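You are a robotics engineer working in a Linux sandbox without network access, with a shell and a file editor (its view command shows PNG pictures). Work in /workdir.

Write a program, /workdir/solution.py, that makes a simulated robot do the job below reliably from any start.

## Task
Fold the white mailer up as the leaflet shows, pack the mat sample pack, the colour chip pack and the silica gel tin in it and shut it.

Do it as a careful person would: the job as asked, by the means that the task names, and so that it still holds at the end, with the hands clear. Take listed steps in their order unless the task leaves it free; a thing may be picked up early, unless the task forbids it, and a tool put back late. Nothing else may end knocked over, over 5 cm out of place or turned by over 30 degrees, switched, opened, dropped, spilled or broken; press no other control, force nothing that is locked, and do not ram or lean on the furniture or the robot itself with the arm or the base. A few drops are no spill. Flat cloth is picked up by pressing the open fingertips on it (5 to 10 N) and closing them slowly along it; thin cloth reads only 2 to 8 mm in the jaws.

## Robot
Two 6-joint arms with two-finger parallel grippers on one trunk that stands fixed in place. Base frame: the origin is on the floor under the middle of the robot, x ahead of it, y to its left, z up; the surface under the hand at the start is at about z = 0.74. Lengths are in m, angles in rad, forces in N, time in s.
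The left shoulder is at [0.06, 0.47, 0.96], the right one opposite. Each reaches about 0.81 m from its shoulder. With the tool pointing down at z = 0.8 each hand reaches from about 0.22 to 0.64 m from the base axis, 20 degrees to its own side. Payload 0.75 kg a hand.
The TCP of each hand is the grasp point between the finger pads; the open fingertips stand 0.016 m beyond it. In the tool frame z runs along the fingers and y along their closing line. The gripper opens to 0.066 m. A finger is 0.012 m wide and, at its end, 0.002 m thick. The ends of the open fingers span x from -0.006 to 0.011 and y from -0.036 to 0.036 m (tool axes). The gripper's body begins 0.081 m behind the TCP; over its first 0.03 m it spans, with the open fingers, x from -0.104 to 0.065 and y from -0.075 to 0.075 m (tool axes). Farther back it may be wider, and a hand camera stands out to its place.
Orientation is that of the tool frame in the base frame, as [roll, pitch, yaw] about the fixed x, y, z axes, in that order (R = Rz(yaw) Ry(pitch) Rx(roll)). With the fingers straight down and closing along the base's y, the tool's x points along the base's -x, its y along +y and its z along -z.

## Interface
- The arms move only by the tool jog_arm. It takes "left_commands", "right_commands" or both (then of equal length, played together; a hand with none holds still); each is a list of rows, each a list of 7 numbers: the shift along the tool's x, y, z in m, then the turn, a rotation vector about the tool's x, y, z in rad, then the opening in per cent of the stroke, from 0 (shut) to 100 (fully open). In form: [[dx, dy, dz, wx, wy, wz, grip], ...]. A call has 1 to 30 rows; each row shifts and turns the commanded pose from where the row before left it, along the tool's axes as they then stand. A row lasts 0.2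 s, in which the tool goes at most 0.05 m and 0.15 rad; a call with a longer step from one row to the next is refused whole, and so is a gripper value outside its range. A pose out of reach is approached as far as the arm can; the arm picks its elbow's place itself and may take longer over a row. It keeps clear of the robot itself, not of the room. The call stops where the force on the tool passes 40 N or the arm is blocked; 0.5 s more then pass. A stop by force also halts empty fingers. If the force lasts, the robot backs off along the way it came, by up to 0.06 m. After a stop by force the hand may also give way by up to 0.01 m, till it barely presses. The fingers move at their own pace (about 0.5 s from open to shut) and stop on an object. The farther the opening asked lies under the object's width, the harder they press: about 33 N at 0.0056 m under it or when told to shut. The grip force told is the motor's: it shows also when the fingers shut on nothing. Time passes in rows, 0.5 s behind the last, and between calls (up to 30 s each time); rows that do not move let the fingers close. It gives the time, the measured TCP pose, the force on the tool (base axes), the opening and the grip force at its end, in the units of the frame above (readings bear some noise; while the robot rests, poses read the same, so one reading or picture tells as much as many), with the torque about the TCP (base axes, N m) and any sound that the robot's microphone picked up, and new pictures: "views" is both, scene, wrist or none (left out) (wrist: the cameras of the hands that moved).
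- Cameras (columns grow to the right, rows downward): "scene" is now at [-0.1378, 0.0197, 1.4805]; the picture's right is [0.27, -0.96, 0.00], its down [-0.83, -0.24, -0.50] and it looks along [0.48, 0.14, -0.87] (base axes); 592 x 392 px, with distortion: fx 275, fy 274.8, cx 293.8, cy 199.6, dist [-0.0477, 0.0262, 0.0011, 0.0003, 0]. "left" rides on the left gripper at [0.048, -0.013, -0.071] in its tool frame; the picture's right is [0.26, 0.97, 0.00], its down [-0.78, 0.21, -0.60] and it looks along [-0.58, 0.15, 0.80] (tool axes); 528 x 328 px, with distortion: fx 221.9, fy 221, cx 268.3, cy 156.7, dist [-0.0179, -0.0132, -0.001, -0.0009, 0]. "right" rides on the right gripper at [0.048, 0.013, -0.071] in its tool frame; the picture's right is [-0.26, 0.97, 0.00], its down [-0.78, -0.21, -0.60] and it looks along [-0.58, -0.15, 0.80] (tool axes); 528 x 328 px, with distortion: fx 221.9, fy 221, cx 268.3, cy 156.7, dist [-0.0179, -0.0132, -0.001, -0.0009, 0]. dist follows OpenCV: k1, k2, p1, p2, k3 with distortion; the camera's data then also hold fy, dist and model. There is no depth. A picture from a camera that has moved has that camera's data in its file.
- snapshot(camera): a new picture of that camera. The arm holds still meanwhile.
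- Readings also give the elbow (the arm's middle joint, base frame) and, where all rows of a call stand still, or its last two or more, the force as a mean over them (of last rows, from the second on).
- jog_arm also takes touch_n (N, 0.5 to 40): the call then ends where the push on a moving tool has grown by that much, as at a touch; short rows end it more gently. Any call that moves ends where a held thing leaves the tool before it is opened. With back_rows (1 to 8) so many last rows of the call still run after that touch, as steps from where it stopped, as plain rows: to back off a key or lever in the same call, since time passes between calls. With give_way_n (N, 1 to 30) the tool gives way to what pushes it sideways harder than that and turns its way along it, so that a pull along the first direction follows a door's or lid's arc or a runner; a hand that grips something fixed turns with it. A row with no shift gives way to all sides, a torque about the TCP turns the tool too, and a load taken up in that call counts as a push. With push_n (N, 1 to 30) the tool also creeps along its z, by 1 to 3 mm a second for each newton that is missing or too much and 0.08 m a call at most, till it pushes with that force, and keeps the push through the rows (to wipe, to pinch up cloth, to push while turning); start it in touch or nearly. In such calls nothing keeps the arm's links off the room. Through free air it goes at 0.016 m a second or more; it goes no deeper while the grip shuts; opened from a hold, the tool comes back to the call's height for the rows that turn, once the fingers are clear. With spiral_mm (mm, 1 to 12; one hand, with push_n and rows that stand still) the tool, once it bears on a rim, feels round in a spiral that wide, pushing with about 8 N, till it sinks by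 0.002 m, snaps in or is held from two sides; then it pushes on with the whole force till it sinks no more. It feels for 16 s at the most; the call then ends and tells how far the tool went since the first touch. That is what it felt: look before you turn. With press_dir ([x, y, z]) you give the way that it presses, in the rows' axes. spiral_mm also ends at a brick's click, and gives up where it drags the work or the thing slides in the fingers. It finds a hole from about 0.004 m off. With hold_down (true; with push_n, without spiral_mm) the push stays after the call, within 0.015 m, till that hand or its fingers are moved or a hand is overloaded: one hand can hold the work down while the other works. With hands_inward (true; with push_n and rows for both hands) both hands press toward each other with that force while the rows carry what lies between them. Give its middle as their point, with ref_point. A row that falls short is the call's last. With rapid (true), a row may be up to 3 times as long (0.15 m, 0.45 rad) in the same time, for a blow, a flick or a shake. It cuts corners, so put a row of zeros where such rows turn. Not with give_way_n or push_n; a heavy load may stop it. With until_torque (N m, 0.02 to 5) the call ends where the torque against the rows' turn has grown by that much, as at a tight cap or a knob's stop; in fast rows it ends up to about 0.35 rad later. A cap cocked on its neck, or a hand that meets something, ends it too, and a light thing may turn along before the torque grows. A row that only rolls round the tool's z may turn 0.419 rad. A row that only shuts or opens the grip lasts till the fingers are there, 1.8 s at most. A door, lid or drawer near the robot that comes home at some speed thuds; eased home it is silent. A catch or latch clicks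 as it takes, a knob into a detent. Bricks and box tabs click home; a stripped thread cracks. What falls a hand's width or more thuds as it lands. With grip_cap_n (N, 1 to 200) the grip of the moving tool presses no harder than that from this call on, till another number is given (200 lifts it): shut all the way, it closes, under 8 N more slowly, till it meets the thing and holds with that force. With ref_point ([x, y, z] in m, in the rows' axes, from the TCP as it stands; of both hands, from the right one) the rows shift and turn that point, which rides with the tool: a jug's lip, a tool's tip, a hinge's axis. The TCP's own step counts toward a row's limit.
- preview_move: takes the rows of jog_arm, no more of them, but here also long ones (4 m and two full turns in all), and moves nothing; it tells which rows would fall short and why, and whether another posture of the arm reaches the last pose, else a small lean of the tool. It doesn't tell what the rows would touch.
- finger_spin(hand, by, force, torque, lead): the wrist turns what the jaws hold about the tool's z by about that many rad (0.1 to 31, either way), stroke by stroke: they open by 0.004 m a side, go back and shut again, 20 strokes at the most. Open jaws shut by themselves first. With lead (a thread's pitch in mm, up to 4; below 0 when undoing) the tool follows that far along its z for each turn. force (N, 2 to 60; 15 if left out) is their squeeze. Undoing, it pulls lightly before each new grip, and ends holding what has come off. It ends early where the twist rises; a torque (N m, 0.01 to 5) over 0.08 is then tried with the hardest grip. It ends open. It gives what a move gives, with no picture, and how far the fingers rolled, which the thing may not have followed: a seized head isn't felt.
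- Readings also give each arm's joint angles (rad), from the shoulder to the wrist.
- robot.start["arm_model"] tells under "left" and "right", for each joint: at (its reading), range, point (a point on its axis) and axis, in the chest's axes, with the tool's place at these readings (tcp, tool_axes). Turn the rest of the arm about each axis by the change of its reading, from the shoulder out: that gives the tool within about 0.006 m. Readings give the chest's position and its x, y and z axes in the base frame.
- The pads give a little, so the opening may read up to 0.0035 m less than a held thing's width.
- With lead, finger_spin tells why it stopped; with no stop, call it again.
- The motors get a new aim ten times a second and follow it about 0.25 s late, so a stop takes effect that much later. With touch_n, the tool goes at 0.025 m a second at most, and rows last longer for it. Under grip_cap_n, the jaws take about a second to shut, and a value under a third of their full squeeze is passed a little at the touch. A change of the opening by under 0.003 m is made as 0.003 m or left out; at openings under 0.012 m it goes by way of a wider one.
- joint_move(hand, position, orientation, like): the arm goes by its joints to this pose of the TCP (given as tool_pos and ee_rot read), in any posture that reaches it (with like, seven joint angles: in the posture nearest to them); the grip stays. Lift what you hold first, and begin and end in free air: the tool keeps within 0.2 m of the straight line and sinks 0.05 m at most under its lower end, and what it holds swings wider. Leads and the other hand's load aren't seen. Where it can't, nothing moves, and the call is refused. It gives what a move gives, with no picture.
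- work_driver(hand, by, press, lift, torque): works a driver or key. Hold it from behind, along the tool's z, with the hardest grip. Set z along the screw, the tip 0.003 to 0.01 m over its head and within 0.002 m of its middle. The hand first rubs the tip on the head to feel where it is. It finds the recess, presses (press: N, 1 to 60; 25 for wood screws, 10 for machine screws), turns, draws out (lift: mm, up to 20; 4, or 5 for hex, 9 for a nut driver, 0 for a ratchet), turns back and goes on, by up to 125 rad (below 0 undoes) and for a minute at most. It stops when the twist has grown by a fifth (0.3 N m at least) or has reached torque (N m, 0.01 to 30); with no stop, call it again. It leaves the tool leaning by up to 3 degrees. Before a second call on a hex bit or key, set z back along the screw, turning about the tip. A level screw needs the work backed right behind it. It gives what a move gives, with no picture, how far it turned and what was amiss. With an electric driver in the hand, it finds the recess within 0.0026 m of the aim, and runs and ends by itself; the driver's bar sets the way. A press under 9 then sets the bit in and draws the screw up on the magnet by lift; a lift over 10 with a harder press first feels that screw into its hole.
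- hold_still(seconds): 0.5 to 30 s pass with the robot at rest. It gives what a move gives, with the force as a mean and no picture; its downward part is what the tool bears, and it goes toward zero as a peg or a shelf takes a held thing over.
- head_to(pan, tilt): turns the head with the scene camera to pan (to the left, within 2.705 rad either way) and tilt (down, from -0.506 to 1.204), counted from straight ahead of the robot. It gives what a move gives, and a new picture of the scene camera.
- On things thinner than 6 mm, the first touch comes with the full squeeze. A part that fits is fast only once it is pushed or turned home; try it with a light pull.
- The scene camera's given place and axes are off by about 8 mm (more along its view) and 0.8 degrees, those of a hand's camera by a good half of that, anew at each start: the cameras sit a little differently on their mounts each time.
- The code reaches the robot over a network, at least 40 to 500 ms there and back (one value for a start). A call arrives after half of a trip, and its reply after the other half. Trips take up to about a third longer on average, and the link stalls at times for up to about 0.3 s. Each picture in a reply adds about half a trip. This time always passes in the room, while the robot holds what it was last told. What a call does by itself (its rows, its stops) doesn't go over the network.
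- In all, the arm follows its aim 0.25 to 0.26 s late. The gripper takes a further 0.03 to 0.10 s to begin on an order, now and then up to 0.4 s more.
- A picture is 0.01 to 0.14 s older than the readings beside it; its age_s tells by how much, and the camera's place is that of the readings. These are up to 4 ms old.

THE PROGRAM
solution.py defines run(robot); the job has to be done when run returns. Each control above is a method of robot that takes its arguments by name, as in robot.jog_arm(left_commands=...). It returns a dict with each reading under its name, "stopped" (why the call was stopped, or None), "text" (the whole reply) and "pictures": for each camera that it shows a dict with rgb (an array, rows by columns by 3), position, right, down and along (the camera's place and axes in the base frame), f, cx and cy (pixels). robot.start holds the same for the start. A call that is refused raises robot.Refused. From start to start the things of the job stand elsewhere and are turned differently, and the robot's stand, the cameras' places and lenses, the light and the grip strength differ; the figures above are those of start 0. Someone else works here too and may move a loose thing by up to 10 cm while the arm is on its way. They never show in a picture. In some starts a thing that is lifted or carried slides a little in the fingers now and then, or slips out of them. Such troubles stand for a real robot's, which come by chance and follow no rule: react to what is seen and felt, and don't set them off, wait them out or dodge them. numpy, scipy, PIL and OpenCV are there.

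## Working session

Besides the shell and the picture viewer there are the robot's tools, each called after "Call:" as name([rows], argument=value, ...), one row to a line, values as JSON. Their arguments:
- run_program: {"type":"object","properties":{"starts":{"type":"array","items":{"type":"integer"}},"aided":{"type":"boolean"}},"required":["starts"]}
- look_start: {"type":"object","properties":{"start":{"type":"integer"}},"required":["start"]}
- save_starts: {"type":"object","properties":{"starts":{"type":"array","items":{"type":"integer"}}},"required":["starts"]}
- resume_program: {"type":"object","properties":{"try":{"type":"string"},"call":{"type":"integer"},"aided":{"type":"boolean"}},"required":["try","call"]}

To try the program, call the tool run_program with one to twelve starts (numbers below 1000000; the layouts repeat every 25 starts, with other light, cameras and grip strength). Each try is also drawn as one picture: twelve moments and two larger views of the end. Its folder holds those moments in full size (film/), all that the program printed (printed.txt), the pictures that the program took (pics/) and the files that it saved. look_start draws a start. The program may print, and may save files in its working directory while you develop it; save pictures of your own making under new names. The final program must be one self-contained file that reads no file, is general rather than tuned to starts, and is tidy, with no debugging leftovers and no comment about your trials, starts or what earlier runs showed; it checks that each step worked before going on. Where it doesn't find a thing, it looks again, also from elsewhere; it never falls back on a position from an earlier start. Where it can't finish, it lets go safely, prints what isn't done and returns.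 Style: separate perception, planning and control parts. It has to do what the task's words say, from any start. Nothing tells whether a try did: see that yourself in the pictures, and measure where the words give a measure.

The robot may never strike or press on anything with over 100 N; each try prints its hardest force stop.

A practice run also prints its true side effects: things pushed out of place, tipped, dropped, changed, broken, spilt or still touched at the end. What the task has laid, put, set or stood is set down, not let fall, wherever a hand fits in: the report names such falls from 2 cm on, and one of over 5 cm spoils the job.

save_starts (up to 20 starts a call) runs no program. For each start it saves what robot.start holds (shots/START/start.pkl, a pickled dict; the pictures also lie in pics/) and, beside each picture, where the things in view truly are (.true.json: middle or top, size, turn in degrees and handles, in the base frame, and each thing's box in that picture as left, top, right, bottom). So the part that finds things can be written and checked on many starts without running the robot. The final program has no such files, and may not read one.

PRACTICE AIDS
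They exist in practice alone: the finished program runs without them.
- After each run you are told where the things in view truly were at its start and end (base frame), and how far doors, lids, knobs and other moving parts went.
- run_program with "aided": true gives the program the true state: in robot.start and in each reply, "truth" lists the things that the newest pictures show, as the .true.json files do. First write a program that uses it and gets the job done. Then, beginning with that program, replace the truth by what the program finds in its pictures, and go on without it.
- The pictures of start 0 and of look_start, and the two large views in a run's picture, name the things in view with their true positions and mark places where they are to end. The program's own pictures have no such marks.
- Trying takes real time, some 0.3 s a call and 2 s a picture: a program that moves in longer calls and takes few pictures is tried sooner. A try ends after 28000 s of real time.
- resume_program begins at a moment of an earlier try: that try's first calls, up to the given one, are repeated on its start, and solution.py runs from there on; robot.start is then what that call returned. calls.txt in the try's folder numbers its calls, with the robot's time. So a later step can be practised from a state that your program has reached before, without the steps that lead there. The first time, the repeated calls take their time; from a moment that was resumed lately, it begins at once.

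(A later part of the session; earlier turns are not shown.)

```bash
cd /workdir && ls && cat src/a_geometry.py
```

```text
dev.py
dry.py
exp.py
exp_main.py
hand.py
last
lg.sh
lib.py
mk.sh
mont.py
old
pics
runs
search.py
shots
solution.py
src
start0
stiff2.pkl
t.py
v
"""Fold a roll-end mailer from its flat blank, pack three things in it and shut it.

Parts: geometry (arms and mailer), perception, control, planning and the job itself.
Lengths are in metres and angles in radians, except in the mailer's own frame, where
places are given in millimetres and folds in degrees.
"""
import cv2
import numpy as np
from scipy.ndimage import gaussian_filter, map_coordinates
from scipy.optimize import least_squares
from scipy.spatial.transform import Rotation

# ======================================================================================
# Geometry
# ======================================================================================

MM = 0.001
TABLE = 0.74
UP = np.array([0.0, 0.0, 1.0])
SIDE = {'left': 1.0, 'right': -1.0}
OTHER = {'left': 'right', 'right': 'left'}


class Trouble(Exception):
    """A step cannot be done as planned."""


def rot_x(angle):
    c, s = np.cos(angle), np.sin(angle)
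    return np.array([[1, 0, 0], [0, c, -s], [0, s, c]])


def rot_y(angle):
    c, s = np.cos(angle), np.sin(angle)
    return np.array([[c, 0, s], [0, 1, 0], [-s, 0, c]])


def rot_z(angle):
    c, s = np.cos(angle), np.sin(angle)
    return np.array([[c, -s, 0], [s, c, 0], [0, 0, 1]])


def turn(vector):
    """The rotation matrix of a rotation vector."""
    return cv2.Rodrigues(np.array(vector, float))[0]


def turn_of(matrix):
    return Rotation.from_matrix(matrix).as_rotvec()


def unit(vectors):
    vectors = np.asarray(vectors, float)
    return vectors / np.maximum(np.linalg.norm(vectors, axis=-1, keepdims=True), 1e-12)


def wrap(angle):
    return (angle + np.pi) % (2 * np.pi) - np.pi


def spaced(start, end, step):
    """Even values from start (left out) to end, at most one step apart."""
    return np.linspace(start, end, max(1, int(np.ceil(abs(end - start) / step))) + 1)[1:]


# ------------------------------------------------------------------------------ the arms

Q_MIN = np.array([-3.0, -1.78, 0.1, -2.95, -1.75, -2.95])
Q_MAX = np.array([3.0, 1.18, 3.05, 2.95, 2.12, 2.95])
UPPER_ARM, FOREARM, HAND = np.array([0.05955, 0.0, 0.3]), 0.3, 0.1998
FLANGE = np.array([[0, 0, 1.0], [0, 1.0, 0], [-1.0, 0, 0]])
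TIP = np.array([3.7, 0.0, 15.5]) * MM        # middle between the fingers' ends, from the TCP
STROKE = 66 * MM


def shoulder(hand):
    return np.array([0.06, 0.47 * SIDE[hand], 0.96])


def linkage(hand, q):
    """TCP, tool axes, and each joint's axis with a point on it."""
    mirror, base = -SIDE[hand], shoulder(hand)
    waist = rot_z(mirror * q[0])
    upper = waist @ rot_y(q[1])
    elbow = base + upper @ UPPER_ARM
    fore = upper @ rot_y(q[2] - np.pi / 2)
    wrist = elbow + fore[:, 0] * FOREARM
    rolled = fore @ rot_x(mirror * q[3])
    bent = rolled @ rot_y(q[4])
    axes = np.array([mirror * UP, waist[:, 1], waist[:, 1], mirror * fore[:, 0], rolled[:, 1],
                     mirror * bent[:, 0]])
    return (wrist + bent[:, 0] * HAND, bent @ rot_x(mirror * q[5]) @ FLANGE, axes,
            np.array([base, base, elbow, wrist, wrist, wrist]))


def forward(hand, q):
    return linkage(hand, q)[:2]


def inverse(hand, tcp, axes, bend=1):
    """Joint angles for a tool pose, or None beyond the reach; bend is the sign of the wrist's bend."""
    mirror = -SIDE[hand]
    wrist = tcp - axes[:, 2] * HAND - shoulder(hand)
    out, far, upper = np.hypot(*wrist[:2]), np.linalg.norm(wrist), np.linalg.norm(UPPER_ARM)
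    cosine = (upper ** 2 + far ** 2 - FOREARM ** 2) / (2 * upper * far)
    if abs(cosine) >= 1:
        return None
    rise = np.arctan2(wrist[2], out) + np.arccos(cosine)
    q1 = mirror * np.arctan2(wrist[1], wrist[0])
    q2 = np.arctan2(UPPER_ARM[2], UPPER_ARM[0]) - rise
    q3 = np.pi / 2 - q2 - np.arctan2(wrist[2] - upper * np.sin(rise), out - upper * np.cos(rise))
    rest = (rot_z(mirror * q1) @ rot_y(q2 + q3 - np.pi / 2)).T @ axes @ FLANGE.T
    return np.array([q1, q2, q3, mirror * np.arctan2(bend * rest[1, 0], -bend * rest[2, 0]),
                     bend * np.arccos(np.clip(rest[0, 0], -1, 1)),
                     mirror * np.arctan2(bend * rest[0, 1], bend * rest[0, 2])])


def posture(hand, tip, axes, bend=1):
    """Joint angles for a pose of the fingertips, within range and with the wrist not straight, or None."""
    q = inverse(hand, tip - axes @ TIP, axes, bend)
    return q if q is not None and np.all(q > Q_MIN) and np.all(q < Q_MAX) and abs(q[4]) > 0.13 else None


def pointing(azimuth, elevation, roll=0.0):
    """Tool axes, from degrees. Without roll the fingers close level and the camera hangs below."""
    azimuth, elevation, roll = np.radians([azimuth, elevation, roll])
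    return rot_z(azimuth) @ rot_y(elevation) @ rot_x(roll) @ FLANGE


def bearing(hand, point):
    """Azimuth in degrees from a hand's shoulder to a point."""
    way = np.asarray(point)[:2] - shoulder(hand)[:2]
    return np.degrees(np.arctan2(way[1], way[0]))


def finger_corners(opening, side, length=35.0):
    """Corners of one finger in the tool frame: four at its end, then four farther back."""
    part = length / 35.0
    rings = ((0.0, (-1.1, 8.6), (0.0, 0.94)),
             (length, (-1.1 - 12.0 * part, 8.6 + 7.3 * part), (3.0 * part, 0.94 + 14.6 * part)))
    return np.array([[x * MM, side * (opening / 2 + y * MM), TIP[2] - back * MM]
                     for back, xs, ys in rings for x in xs for y in ys])


# ---------------------------------------------------------------------------- the mailer
# Its frame: X along the base's long side, Y toward the lid, Z up from the table.

CARD = 3.0


class Panel:
    """A rigid piece of the blank: its outline when flat, and the crease that it hangs on."""

    def __init__(self, parent, crease, outward, outline):
        self.parent = parent
        self.outward = np.array([*outward, 0.0])
        self.pivot = self.outward * crease + UP * CARD / 2
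        self.axis = np.cross(self.outward, UP)
        outline = np.array(outline, float)
        area = np.sum(outline[:, 0] * np.roll(outline[:, 1], -1) - outline[:, 1] * np.roll(outline[:, 0], -1))
        self.outline = outline if area > 0 else outline[::-1]


def cut_blank():
    """The panels by name, parents first. A name ends in + or - for the side of X."""
    def both_sides(half):
        return half + [(-x, y) for x, y in reversed(half)]

    def band(x0, x1, y0, y1):
        return [(x0, -y0), (x1, -y1), (x1, y1), (x0, y0)]

    panels = {
        'base': Panel(None, 0, (0, 1), both_sides([(98, -52.5), (98, 52.5)])),
        'front': Panel('base', 52.5, (0, -1), both_sides([(94.5, -52.5), (94.5, -112.7)])),
        'back': Panel('base', 52.5, (0, 1), both_sides([(94.5, 52.5), (94.5, 113.5)])),
        'lid': Panel('back', 113.5, (0, 1), both_sides([(87.3, 113.5), (87.3, 214.8)])),
        'tuck': Panel('lid', 214.8, (0, 1), both_sides([(82.4, 214.8), (82.4, 246), (79.5, 257),
                                                        (71.4, 265), (60.4, 268)])),
    }
    ear = [(94.7, 54.5), (140, 55.5), (142.7, 58), (142.7, 95.7), (117.5, 110), (94.7, 111.3)]
    wing = [(87.3, 115.5), (100, 118.5), (112, 127.5), (125, 141), (138.5, 158.5), (138, 189.5), (87.3, 207.3)]
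    for mark, s in (('+', 1), ('-', -1)):
        for name, parent, crease, outline in (
                ('front ear', 'front', 94.7, [(x, -y) for x, y in ear]),
                ('back ear', 'back', 94.7, ear),
                ('wing', 'lid', 87.3, wing),
                ('outer', 'base', 98.2, band(98.2, 159.4, 53.8, 53.8)),
                ('top', 'outer' + mark, 159.4, band(159.4, 166.2, 49.7, 49.5)),
                ('inner', 'top' + mark, 166.2, band(166.2, 224.7, 49.5, 47))):
            panels[name + mark] = Panel(parent, crease, (s, 0), [(s * x, y) for x, y in outline])
    return panels


PANELS = cut_blank()


class Mailer:
    """Where the mailer stands and how far each crease is folded."""

    def __init__(self, x, y, yaw, folds=None):
        self.x, self.y, self.yaw = x, y, yaw
        self.folds = {name: 0.0 for name in PANELS if name != 'base'} | (folds or {})
        self.origin, self.axes = np.array([x, y, TABLE]), rot_z(yaw)
        self._frames = {'base': (self.origin, self.axes)}

    def folded(self, folds):
        return Mailer(self.x, self.y, self.yaw, self.folds | folds)

    def placed(self, x, y, yaw):
        return Mailer(x, y, yaw, self.folds)

    def frame(self, name):
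        """Origin and axes of the flat blank's frame as this panel carries it."""
        if name not in self._frames:
            panel = PANELS[name]
            origin, axes = self.frame(panel.parent)
            swing = turn(panel.axis * np.radians(self.folds[name]))
            self._frames[name] = origin + axes @ (panel.pivot - swing @ panel.pivot) * MM, axes @ swing
        return self._frames[name]

    def at(self, places, name='base'):
        """Robot coordinates of places given on a panel of the flat blank."""
        origin, axes = self.frame(name)
        return origin + np.asarray(places, float) @ axes.T * MM

    def local(self, points, name='base'):
        origin, axes = self.frame(name)
        return (np.asarray(points) - origin) @ axes / MM

    def face(self, name, height=CARD):
        outline = PANELS[name].outline
        return self.at(np.c_[outline, np.full(len(outline), height)], name)

    def tool(self, azimuth, elevation, roll=0.0):
        """Tool axes with the azimuth counted from the mailer's X."""
        return self.axes @ pointing(azimuth, elevation, roll)
```

```bash
cd /workdir && cat src/c_control.py src/d_planning.py
```

```text
# ======================================================================================
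# Control
# ======================================================================================

GIVE = np.array([11, 2.6, 2.5, 12, 4, 30]) * 1e-3         # rad by which a joint yields to 1 N m
STICK = np.array([2.2, 3.2, 2.2, 2.4, 2.8, 2.2]) * 1e-3   # rad by which friction holds it back
GRIND = np.array([0, 1.25, 1.1, 0, 0, 0]) * 1e-3          # and how that grows per N m of load


def weight_torques(hand, q):
    _, tool, axes, points = linkage(hand, q)
    base, elbow, wrist = points[0], points[2], points[3]
    masses = np.array([0.79, 0.32, 0.41, 0.115, 0.65])
    centres = np.array([base + 0.72 * (elbow - base), elbow + 0.35 * (wrist - elbow),
                        elbow + 0.85 * (wrist - elbow), wrist + 0.047 * tool[:, 2],
                        wrist + 0.1 * tool[:, 2] - 0.015 * tool[:, 0]])
    moments = np.cross(centres[None] - points[:, None], -9.81 * UP) * masses[None, :, None]
    return np.sum(np.einsum('jmk,jk->jm', moments, axes) * np.triu(np.ones((6, 5)), -1), 1)


class Goal:
    """Where the fingertips are to be, how far apart (None: as they are), and how they push."""

    def __init__(self, tip, axes, opening=None, push=(0.0, 0.0, 0.0)):
        self.tip, self.axes = np.array(tip, float), axes
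        self.opening, self.push = opening, np.array(push, float)

    def but(self, shift=(0.0, 0.0, 0.0), **changes):
        values = dict(tip=self.tip + shift, axes=self.axes, opening=self.opening, push=self.push)
        return Goal(**(values | changes))


class Arm:
    """One arm's state, and the commands that make up for its sag, friction and offsets."""

    def __init__(self, hand, calibration):
        self.hand, self.calibration = hand, calibration
        self.goal = self.command = self.aim = None
        self.drag, self.effort, self.trim, self.bend = np.zeros(6), np.zeros(6), np.zeros(6), 1

    def read(self, reply):
        self.tcp = np.array(reply[self.hand + '_tool_pos'], float)
        self.tool = Rotation.from_euler('xyz', reply[self.hand + '_ee_rot']).as_matrix()
        self.opening, self.force = reply[self.hand + '_opening'], np.array(reply[self.hand + '_contact_force'])
        self.torque = np.array(reply[self.hand + '_torque'])
        coarse = np.delete(reply[self.hand + '_joint angles'], 2)
        fine = inverse(self.hand, self.tcp, self.tool, np.copysign(1, coarse[4]))
        self.q = fine if fine is not None and np.abs(fine - coarse).max() < 0.012 else coarse

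    @property
    def joints(self):
        return self.q + self.calibration.offsets[self.hand]

    @property
    def pose(self):
        """The fingertips' measured place and the tool's axes."""
        tcp, axes = forward(self.hand, self.joints)
        return tcp + axes @ TIP, axes

    def start_over(self):
        """After a stop the commanded pose is the measured one."""
        self.command, self.aim = (self.tcp, self.tool), self.joints
        self.goal = Goal(*self.pose, self.goal.opening)

    def seat(self, picture):
        """The camera's given pose in the tool frame."""
        place, axes = given_pose(picture)
        return self.tool.T @ (place - self.tcp), self.tool.T @ axes

    def solve(self, goal):
        q = posture(self.hand, goal.tip, goal.axes, self.bend)
        if q is None:
            raise Trouble(f'the {self.hand} hand does not reach {np.round(goal.tip, 3)}')
        return q

    def order(self, q, push):
        """The joint command that brings the arm from its last aim to rest at q, pushing so."""
        tcp, tool, axes, points = linkage(self.hand, q)
        effort = np.cross(axes, tcp + tool @ TIP - points) @ push
        load = weight_torques(self.hand, q) - effort
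        self.drag = np.clip(self.drag + (q - self.aim + GIVE * (effort - self.effort)) / 0.002, -1, 1)
        self.aim, self.effort = q, effort
        return (q - self.calibration.offsets[self.hand] + self.trim - GIVE * load
                + self.drag * (STICK + GRIND * np.abs(load)))

    def row_to(self, goal):
        """The jog row to a near goal. What exceeds a row's limits is left to the next one."""
        place, axes = forward(self.hand, self.order(self.solve(goal), goal.push))
        shift, twist = self.command[1].T @ (place - self.command[0]), turn_of(self.command[1].T @ axes)
        share = min(1.0, 0.049 / (np.linalg.norm(shift) + 1e-9), 0.148 / (np.linalg.norm(twist) + 1e-9))
        shift, twist = shift * share, twist * share
        self.command = self.command[0] + self.command[1] @ shift, self.command[1] @ turn(twist)
        self.goal = goal
        return [*map(float, shift), *map(float, twist), float(np.clip(100 * goal.opening / STROKE, 0, 100))]


def between(start, end, share):
    return Goal(start.tip + share * (end.tip - start.tip),
                start.axes @ turn(share * turn_of(start.axes.T @ end.axes)),
                end.opening, start.push + share * (end.push - start.push))


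def choose_bend(hand, goals):
    """The wrist's bend with which a path can be followed, and the room that it leaves to the limits."""
    steps = goals[:1] + [between(a, b, share) for a, b in zip(goals, goals[1:]) for share in spaced(
        0, 1, 1 / max(1, np.linalg.norm(b.tip - a.tip) / 0.02, np.linalg.norm(turn_of(a.axes.T @ b.axes)) / 0.08))]
    best = (1, -1.0)
    for bend in (1, -1):
        qs = [posture(hand, step.tip, step.axes, bend) for step in steps]
        if all(q is not None for q in qs) and np.abs(np.diff(qs, axis=0)).max(initial=0) < 0.9:
            qs = np.array(qs)
            room = min(np.min(qs - Q_MIN), np.min(Q_MAX - qs), np.abs(qs[:, 4]).min()) + 0.001 * bend
            best = max(best, (bend, room), key=lambda option: option[1])
    return best


class Hands:
    """Moves the two arms in true coordinates and takes the pictures."""

    def __init__(self, robot):
        self.robot, self.calibration = robot, Calibration()
        self.arms = {hand: Arm(hand, self.calibration) for hand in SIDE}
        self.heard = ''
        self.take(robot.start)

    def take(self, reply):
        if 'left_tool_pos' in reply:
            for arm in self.arms.values():
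                arm.read(reply)
        self.heard += reply.get('text', '')
        return reply

    def call(self, control, **arguments):
        try:
            return self.take(getattr(self.robot, control)(**arguments))
        except self.robot.Refused as refusal:
            raise Trouble(f'{control} was refused: {refusal}') from None

    def jump(self, hand, goal, *onward):
        """Go through free air by the joints, into a posture that suits the goals after it.

        This also makes the commanded pose known.
        """
        arm = self.arms[hand]
        arm.aim, arm.trim, arm.bend = arm.joints, np.zeros(6), choose_bend(hand, [goal, *onward])[0]
        q = arm.order(arm.solve(goal), goal.push)
        place, axes = forward(hand, q)
        self.call('joint_move', hand=hand, position=place.tolist(), like=np.insert(q, 2, 0.0).tolist(),
                  orientation=Rotation.from_matrix(axes).as_euler('xyz').tolist())
        arm.command, arm.goal = (place, axes), goal.but(opening=arm.goal.opening if arm.goal else STROKE)

    def move(self, paths, pace=0.025, **options):
        """Follow lists of goals on straight lines, both hands in step; pace is in metres a row."""
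        last = {hand: self.arms[hand].goal for hand in paths}
        steps = {hand: [] for hand in paths}
        for index in range(max(map(len, paths.values()))):
            ends = {hand: path[min(index, len(path) - 1)] for hand, path in paths.items()}
            ends = {hand: end.but(opening=last[hand].opening) if end.opening is None else end
                    for hand, end in ends.items()}
            length = max(max(np.linalg.norm(end.tip - last[hand].tip) / pace,
                             np.linalg.norm(turn_of(last[hand].axes.T @ end.axes)) / min(0.11, 8 * pace),
                             np.linalg.norm(end.push - last[hand].push) / 4) for hand, end in ends.items())
            for hand, end in ends.items():
                steps[hand] += [between(last[hand], end, share) for share in spaced(0, 1, 1 / max(length, 1))]
            last = ends
        for hand, goals in steps.items():
            postures = [self.arms[hand].aim] + [self.arms[hand].solve(goal) for goal in goals]
            if np.abs(np.diff(postures, axis=0)).max() > 0.9:
                raise Trouble(f'the {hand} wrist would have to turn over')
        rows = {hand: [self.arms[hand].row_to(goal) for goal in goals] for hand, goals in steps.items()}
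        for first in range(0, len(next(iter(rows.values()))), 30):
            reply = self.call('jog_arm', **{hand + '_commands': rows[hand][first:first + 30] for hand in rows},
                              **options)
            if reply['stopped'] or 'approached as far' in reply['text']:
                for hand in rows:
                    self.arms[hand].start_over()
                raise Trouble(f'a move ended early: {reply["stopped"] or "out of reach"}')

    def go(self, hand, *goals, **options):
        self.move({hand: list(goals)}, **options)

    def settle(self, hand, within=1.0 * MM):
        """In free air, trim the joints' commands until the fingertips rest at their goal."""
        arm = self.arms[hand]
        for _ in range(3):
            if np.linalg.norm(arm.pose[0] - arm.goal.tip) < within:
                break
            arm.trim = arm.trim + 0.8 * np.clip(arm.aim - arm.joints, -0.015, 0.015)
            self.go(hand, arm.goal)

    def wait(self, seconds):
        self.call('hold_still', seconds=seconds)

    def picture(self, camera):
        return self.call('snapshot', camera=camera)['pictures'][camera]

    def look(self, hand):
        arm, picture = self.arms[hand], self.picture(hand)
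        return self.calibration.view(hand, picture, arm.q, arm.seat(picture))

    def look_from_head(self, pan, tilt):
        return View(self.call('head_to', pan=pan, tilt=tilt)['pictures']['scene'])


# ======================================================================================
# Planning
# ======================================================================================

def parked(hand):
    return Goal([0.27, 0.42 * SIDE[hand], 0.98], pointing(-25 * SIDE[hand], 85))


def viewpoint(hand, target, swing, elevation, roll, distance):
    """A goal from which the hand's camera looks at a target, or as near to it as is in reach."""
    side = SIDE[hand]
    axes = pointing(bearing(hand, target) + swing * side, elevation, roll * side)
    eye = target - distance * axes @ [-0.577, 0.153 * side, 0.802]
    tip = eye + axes @ (TIP - [0.048, -0.013 * side, -0.071])
    tip[2] = max(tip[2], TABLE + 0.09)
    for _ in range(20):
        q = posture(hand, tip, axes)
        if q is not None and q[2] > 0.45 and q[4] > 0.25:
            return Goal(tip, axes)
        tip[:2] += 0.015 * unit(shoulder(hand)[:2] - tip[:2])
    return None


def finger_ends(axes, opening, sides=(1, -1)):
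    """Corners of the fingers' ends, from the point between them."""
    return np.array([[x * MM, side * (opening / 2 + y * MM), 0.0]
                     for side in sides for x in (-5.5, 5.5) for y in (0, 2.6)]) @ axes.T


def finger_toward(axes, direction):
    """The side of the finger that lies farther in a direction."""
    return np.sign(axes[:, 1] @ direction)


def touching(point, normal, axes, opening=0.0, sides=(1, -1)):
    """A goal with the ends of these fingers on the surface through a point."""
    ends = finger_ends(axes, opening, sides)
    middle = ends.mean(0)
    return Goal(point - middle - normal * np.min((ends - middle) @ normal), axes, opening)


def pressing(point, axes):
    """Goals that set the shut fingertips on a level surface."""
    return [touching(point + UP * height * MM, UP, axes) for height in (30, 5, -1.5)]


# ------------------------------------------------------------------------- working a crease

MARK, HAND_AT = {1: '+', -1: '-'}, {1: 'right', -1: 'left'}
CREASE_STRENGTH = 1.15          # N m for each metre of crease while it gives
CREASE_LENGTH = {'front': 189, 'back': 189, 'lid': 175, 'tuck': 165, 'front ear': 57, 'back ear': 57,
                 'wing': 92, 'outer': 107, 'top': 99, 'inner': 99}


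def crease_torque(name):
    return CREASE_STRENGTH * CREASE_LENGTH[name.rstrip('+-')] * MM


def resting(fold):
    """The fold to which a crease springs back after it was held there."""
    return 0.595 * fold


def outer_normal(shape, name):
    return -shape.frame(name)[1][:, 2]


def push_on(shape, name, point, crease):
    """The force square on a panel's outer face that makes a crease give."""
    inward = -outer_normal(shape, name)
    panel = PANELS[crease]
    lever = np.cross(point - shape.at(panel.pivot, crease), inward) @ shape.frame(crease)[1] @ panel.axis
    return inward * crease_torque(crease) / max(lever, 0.025)


def on_face(shape, name, place, axes, opening=0.0, sides=(1, -1)):
    """A goal with fingertips behind a place on a panel's outer face, and the fingers just touching the panel."""
    normal = outer_normal(shape, name)
    goal = touching(shape.at([*place, 0], name), normal, axes, opening, sides)
    rim = (shape.at(np.c_[RIMS[name][0], np.zeros(len(RIMS[name][0]))], name) - goal.tip) @ axes / MM
    gap, half = 0.0, opening / 2 / MM
    for side in sides:
        faces = np.array([[0, 0, 1], [0, 0, -1], [-1, 0, 0.34], [1, 0, 0.21], [0, side, 0.41], [0, -side, -0.085]])
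        depths = [0, 97, 5.5, 5.5, half + 2.6, -half] - rim @ faces.T
        rates = faces @ (normal @ axes) + 1e-9
        leaving = np.min(np.where(rates < 0, -depths / rates, np.inf), 1)
        entering = np.max(np.where(rates > 0, -depths / rates, -np.inf), 1)
        gap = np.max(leaving[entering < leaving], initial=gap)
    return goal.but(normal * gap * MM)


def pinching(foot, outward, upright, tilt, span):
    """A goal with one fingertip at foot and the other that far outward, raised by tilt degrees."""
    axes = turn(np.cross(outward, UP) * np.radians(tilt)) @ upright
    return Goal(foot + axes[:, 1] * finger_toward(axes, outward) * span / 2, axes, span)


def blend(*keys, step=7.0):
    """Rows of numbers that lead through the key rows, their first number in small steps."""
    keys = np.array(keys, float)
    return np.vstack([keys[:1]] + [a + share * (b - a) for a, b in zip(keys, keys[1:])
                                   for share in spaced(0, 1, step / max(abs(b[0] - a[0]), 1e-6))[:, None]])


def sided(box, s, azimuth, elevation, roll, lean=0.0):
    """Tool axes for work on the + side, or their mirror image for the - side, leaning away from the lid."""
    return turn(box.axes[:, 0] * np.radians(lean)) @ box.tool(90 + s * (azimuth - 90), elevation, s * roll)


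class Stroke:
    """A fingertip's way while it bends a crease: goals with the folds that they are to bring about."""

    def __init__(self, hand, crease, away):
        self.hand, self.crease, self.away = hand, crease, away
        self.folds, self.goals = [], []

    def add(self, shape, name, goal, crease=None, squeeze=0.0):
        """Append a goal; its push grows over the first degrees to what makes the crease give."""
        self.folds.append(shape.folds[self.crease])
        share = min(1.0, (self.folds[-1] - self.folds[0]) / 25)
        along = shape.frame(name)[1] @ PANELS[name].outward
        self.goals.append(goal.but(push=0.85 * share * push_on(shape, name, goal.tip, crease or self.crease)
                                   - squeeze * along))

    def way_in(self):
        first = self.goals[0].but(push=np.zeros(3))
        return [first.but(self.away + UP * 0.07), first.but(self.away + UP * 0.015), first.but(self.away), first]

    def way_back(self):
        """Back along the way until the flap has sprung back."""
        rest = resting(self.folds[-1])
        return [goal.but(push=goal.push * np.clip((fold - rest) / (self.folds[-1] - rest), 0, 1))
                for fold, goal in zip(self.folds[::-1], self.goals[::-1]) if fold > rest - 22][1::2]


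def stretch(keys, start, end, step=7.0):
    """Rows for folds from start to end, the other numbers read off between the key rows."""
    keys, folds = np.array(keys, float), np.r_[start, spaced(start, end, step)]
    return np.column_stack([folds] + [np.interp(folds, keys[:, 0], column) for column in keys.T[1:]])


def front_stroke(box):
    stroke, axes = Stroke('right', 'front', box.axes @ [0, -0.008, 0]), box.tool(90, 72, -90)
    for fold, depth, squeeze in stretch(((16, 8, 3), (45, 11, 3), (55, 12, 0)), box.folds['front'], 149):
        shape = box.folded({'front': fold})
        goal = on_face(shape, 'front', (40, depth - 112.7), axes, 0.03, [finger_toward(axes, -UP)])
        stroke.add(shape, 'front', goal, None, squeeze)
    return stroke


def back_stroke(box, start, end):
    """Raise the back wall by the lid's wing, far from its crease, then bear on the lid."""
    stroke = Stroke('right', 'back', box.axes @ [0.035, 0.004, -0.002])
    keys = ((18, 121, 174, 162, 30), (60, 121, 174, 176, 24), (95, 120, 174, 184, 22), (128, 75, 150, 188, 24),
            (149, 70, 140, 186, 26))
    for fold, x, y, *way in stretch(keys, start, end):
        shape = box.folded({'back': fold})
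        stroke.add(shape, 'lid', on_face(shape, 'wing+', (x, y), box.tool(*way, 90)))
    return stroke


def ear_stroke(box, wall, s):
    name, y = wall + ' ear' + MARK[s], {'front': -1, 'back': 1}[wall]
    keys = {'front': ((-14, 160, 33), (25, 160, 37), (100, 162, 37), (130, 170, 30), (158, 178, 26)),
            'back': ((-14, 187, 33), (25, 182, 34), (60, 170, 38), (100, 160, 37), (158, 156, 31))}[wall]
    stroke = Stroke(HAND_AT[s], name, box.axes @ [0.03 * s, 0.005 * y, 0])
    for fold, *way in stretch(keys, box.folds[name] - 8, 158, 9):
        shape = box.folded({name: fold})
        stroke.add(shape, name, on_face(shape, name, (128 * s, 74 * y), sided(box, s, *way, 90)))
    return stroke


def side_stroke(box, s):
    """Roll a side wall up and over, and then down between the fingers."""
    outer, top, inner = (name + MARK[s] for name in ('outer', 'top', 'inner'))
    stroke, bent = Stroke(HAND_AT[s], outer, box.axes @ [0.008 * s, 0, 0]), box.folds[inner]
    for _, *folds, depth, elevation, opening in blend(
            (0, 0, 0, bent, 10, 62, 24), (35, 25, 2, bent + 10, 14, 62, 24), (100, 90, 5, bent + 10, 20, 62, 24),
            (150, 90, 52, bent + 16, 20, 75, 10), (180, 90, 76, bent + 18, 16, 89, 0)):
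        shape, axes = box.folded(dict(zip((outer, top, inner), folds))), sided(box, s, 180, elevation, 90, 26)
        goal = on_face(shape, inner, ((224.7 - depth) * s, 0), axes, opening * MM,
                       [finger_toward(axes, s * box.axes[:, 0])])
        stroke.add(shape, inner, goal, outer if folds[0] < 90 else top)
    axes = sided(box, s, 180, 90, 90, 26)
    for _, *folds, share in blend((0, 90, 76, bent + 18, 0.1), (8, 90, 82, bent + 20, 1.0), (22, 90, 90, bent + 26, 1.0),
                                  (55, 90, 90, 82, 1.0)):
        shape = box.folded(dict(zip((outer, top, inner), folds)))
        sides, place = [finger_toward(axes, -s * box.axes[:, 0])], (209 * s, 0)
        gap = 103 - s * box.local(shape.at([*place, 0], inner))[0]
        stroke.add(shape, inner, on_face(shape, inner, place, axes, share * gap * MM, sides), inner)
    return stroke


# ------------------------------------------------------------------ sliding the flat blank

BENCH = (0.415, 0.0, -np.pi / 2)          # where the mailer is worked on: lid away from the robot
BALANCE = np.array([0.0, 70.0, 0.0])     # the blank is turned about this place


def slid(blank, target, share):
    """The blank that share of the way to a target pose."""
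    yaw = blank.yaw + share * wrap(target.yaw - blank.yaw)
    middle = (1 - share) * blank.at(BALANCE) + share * target.at(BALANCE)
    return blank.placed(*(middle - rot_z(yaw) @ BALANCE * MM)[:2], yaw)


def plan_slide(blank, target):
    """A place on the blank for each hand's fingertips, and the blank's poses as far as they take it."""
    tools = {hand: pointing(-85 * SIDE[hand], 66) for hand in SIDE}
    poses = [slid(blank, target, share) for share in np.linspace(0, 1, 13)]
    best = (0, 0.0, None)
    for middle in (10, 45):
        for angle in np.radians(np.arange(0, 360, 10)):
            arm = 98 * np.array([np.cos(angle), np.sin(angle), 0])
            places = {hand: [0, middle, CARD] + SIDE[hand] * arm for hand in SIDE}
            count, squareness = 0, np.inf
            for pose in poses:
                tips = {hand: pose.at(places[hand]) for hand in SIDE}
                apart = tips['left'][1] - tips['right'][1]
                if apart < 0.15 or any(tip[0] < 0.275 or posture(hand, tip, tools[hand]) is None
                                       for hand, tip in tips.items()):
                    break
                count, squareness = count + 1, min(squareness, apart)
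            best = max(best, (count, squareness - middle * 1e-4, places), key=lambda option: option[:2])
    if best[0] < 2:
        raise Trouble('the blank lies out of reach')
    return best[2], tools, poses[:best[0]]
```

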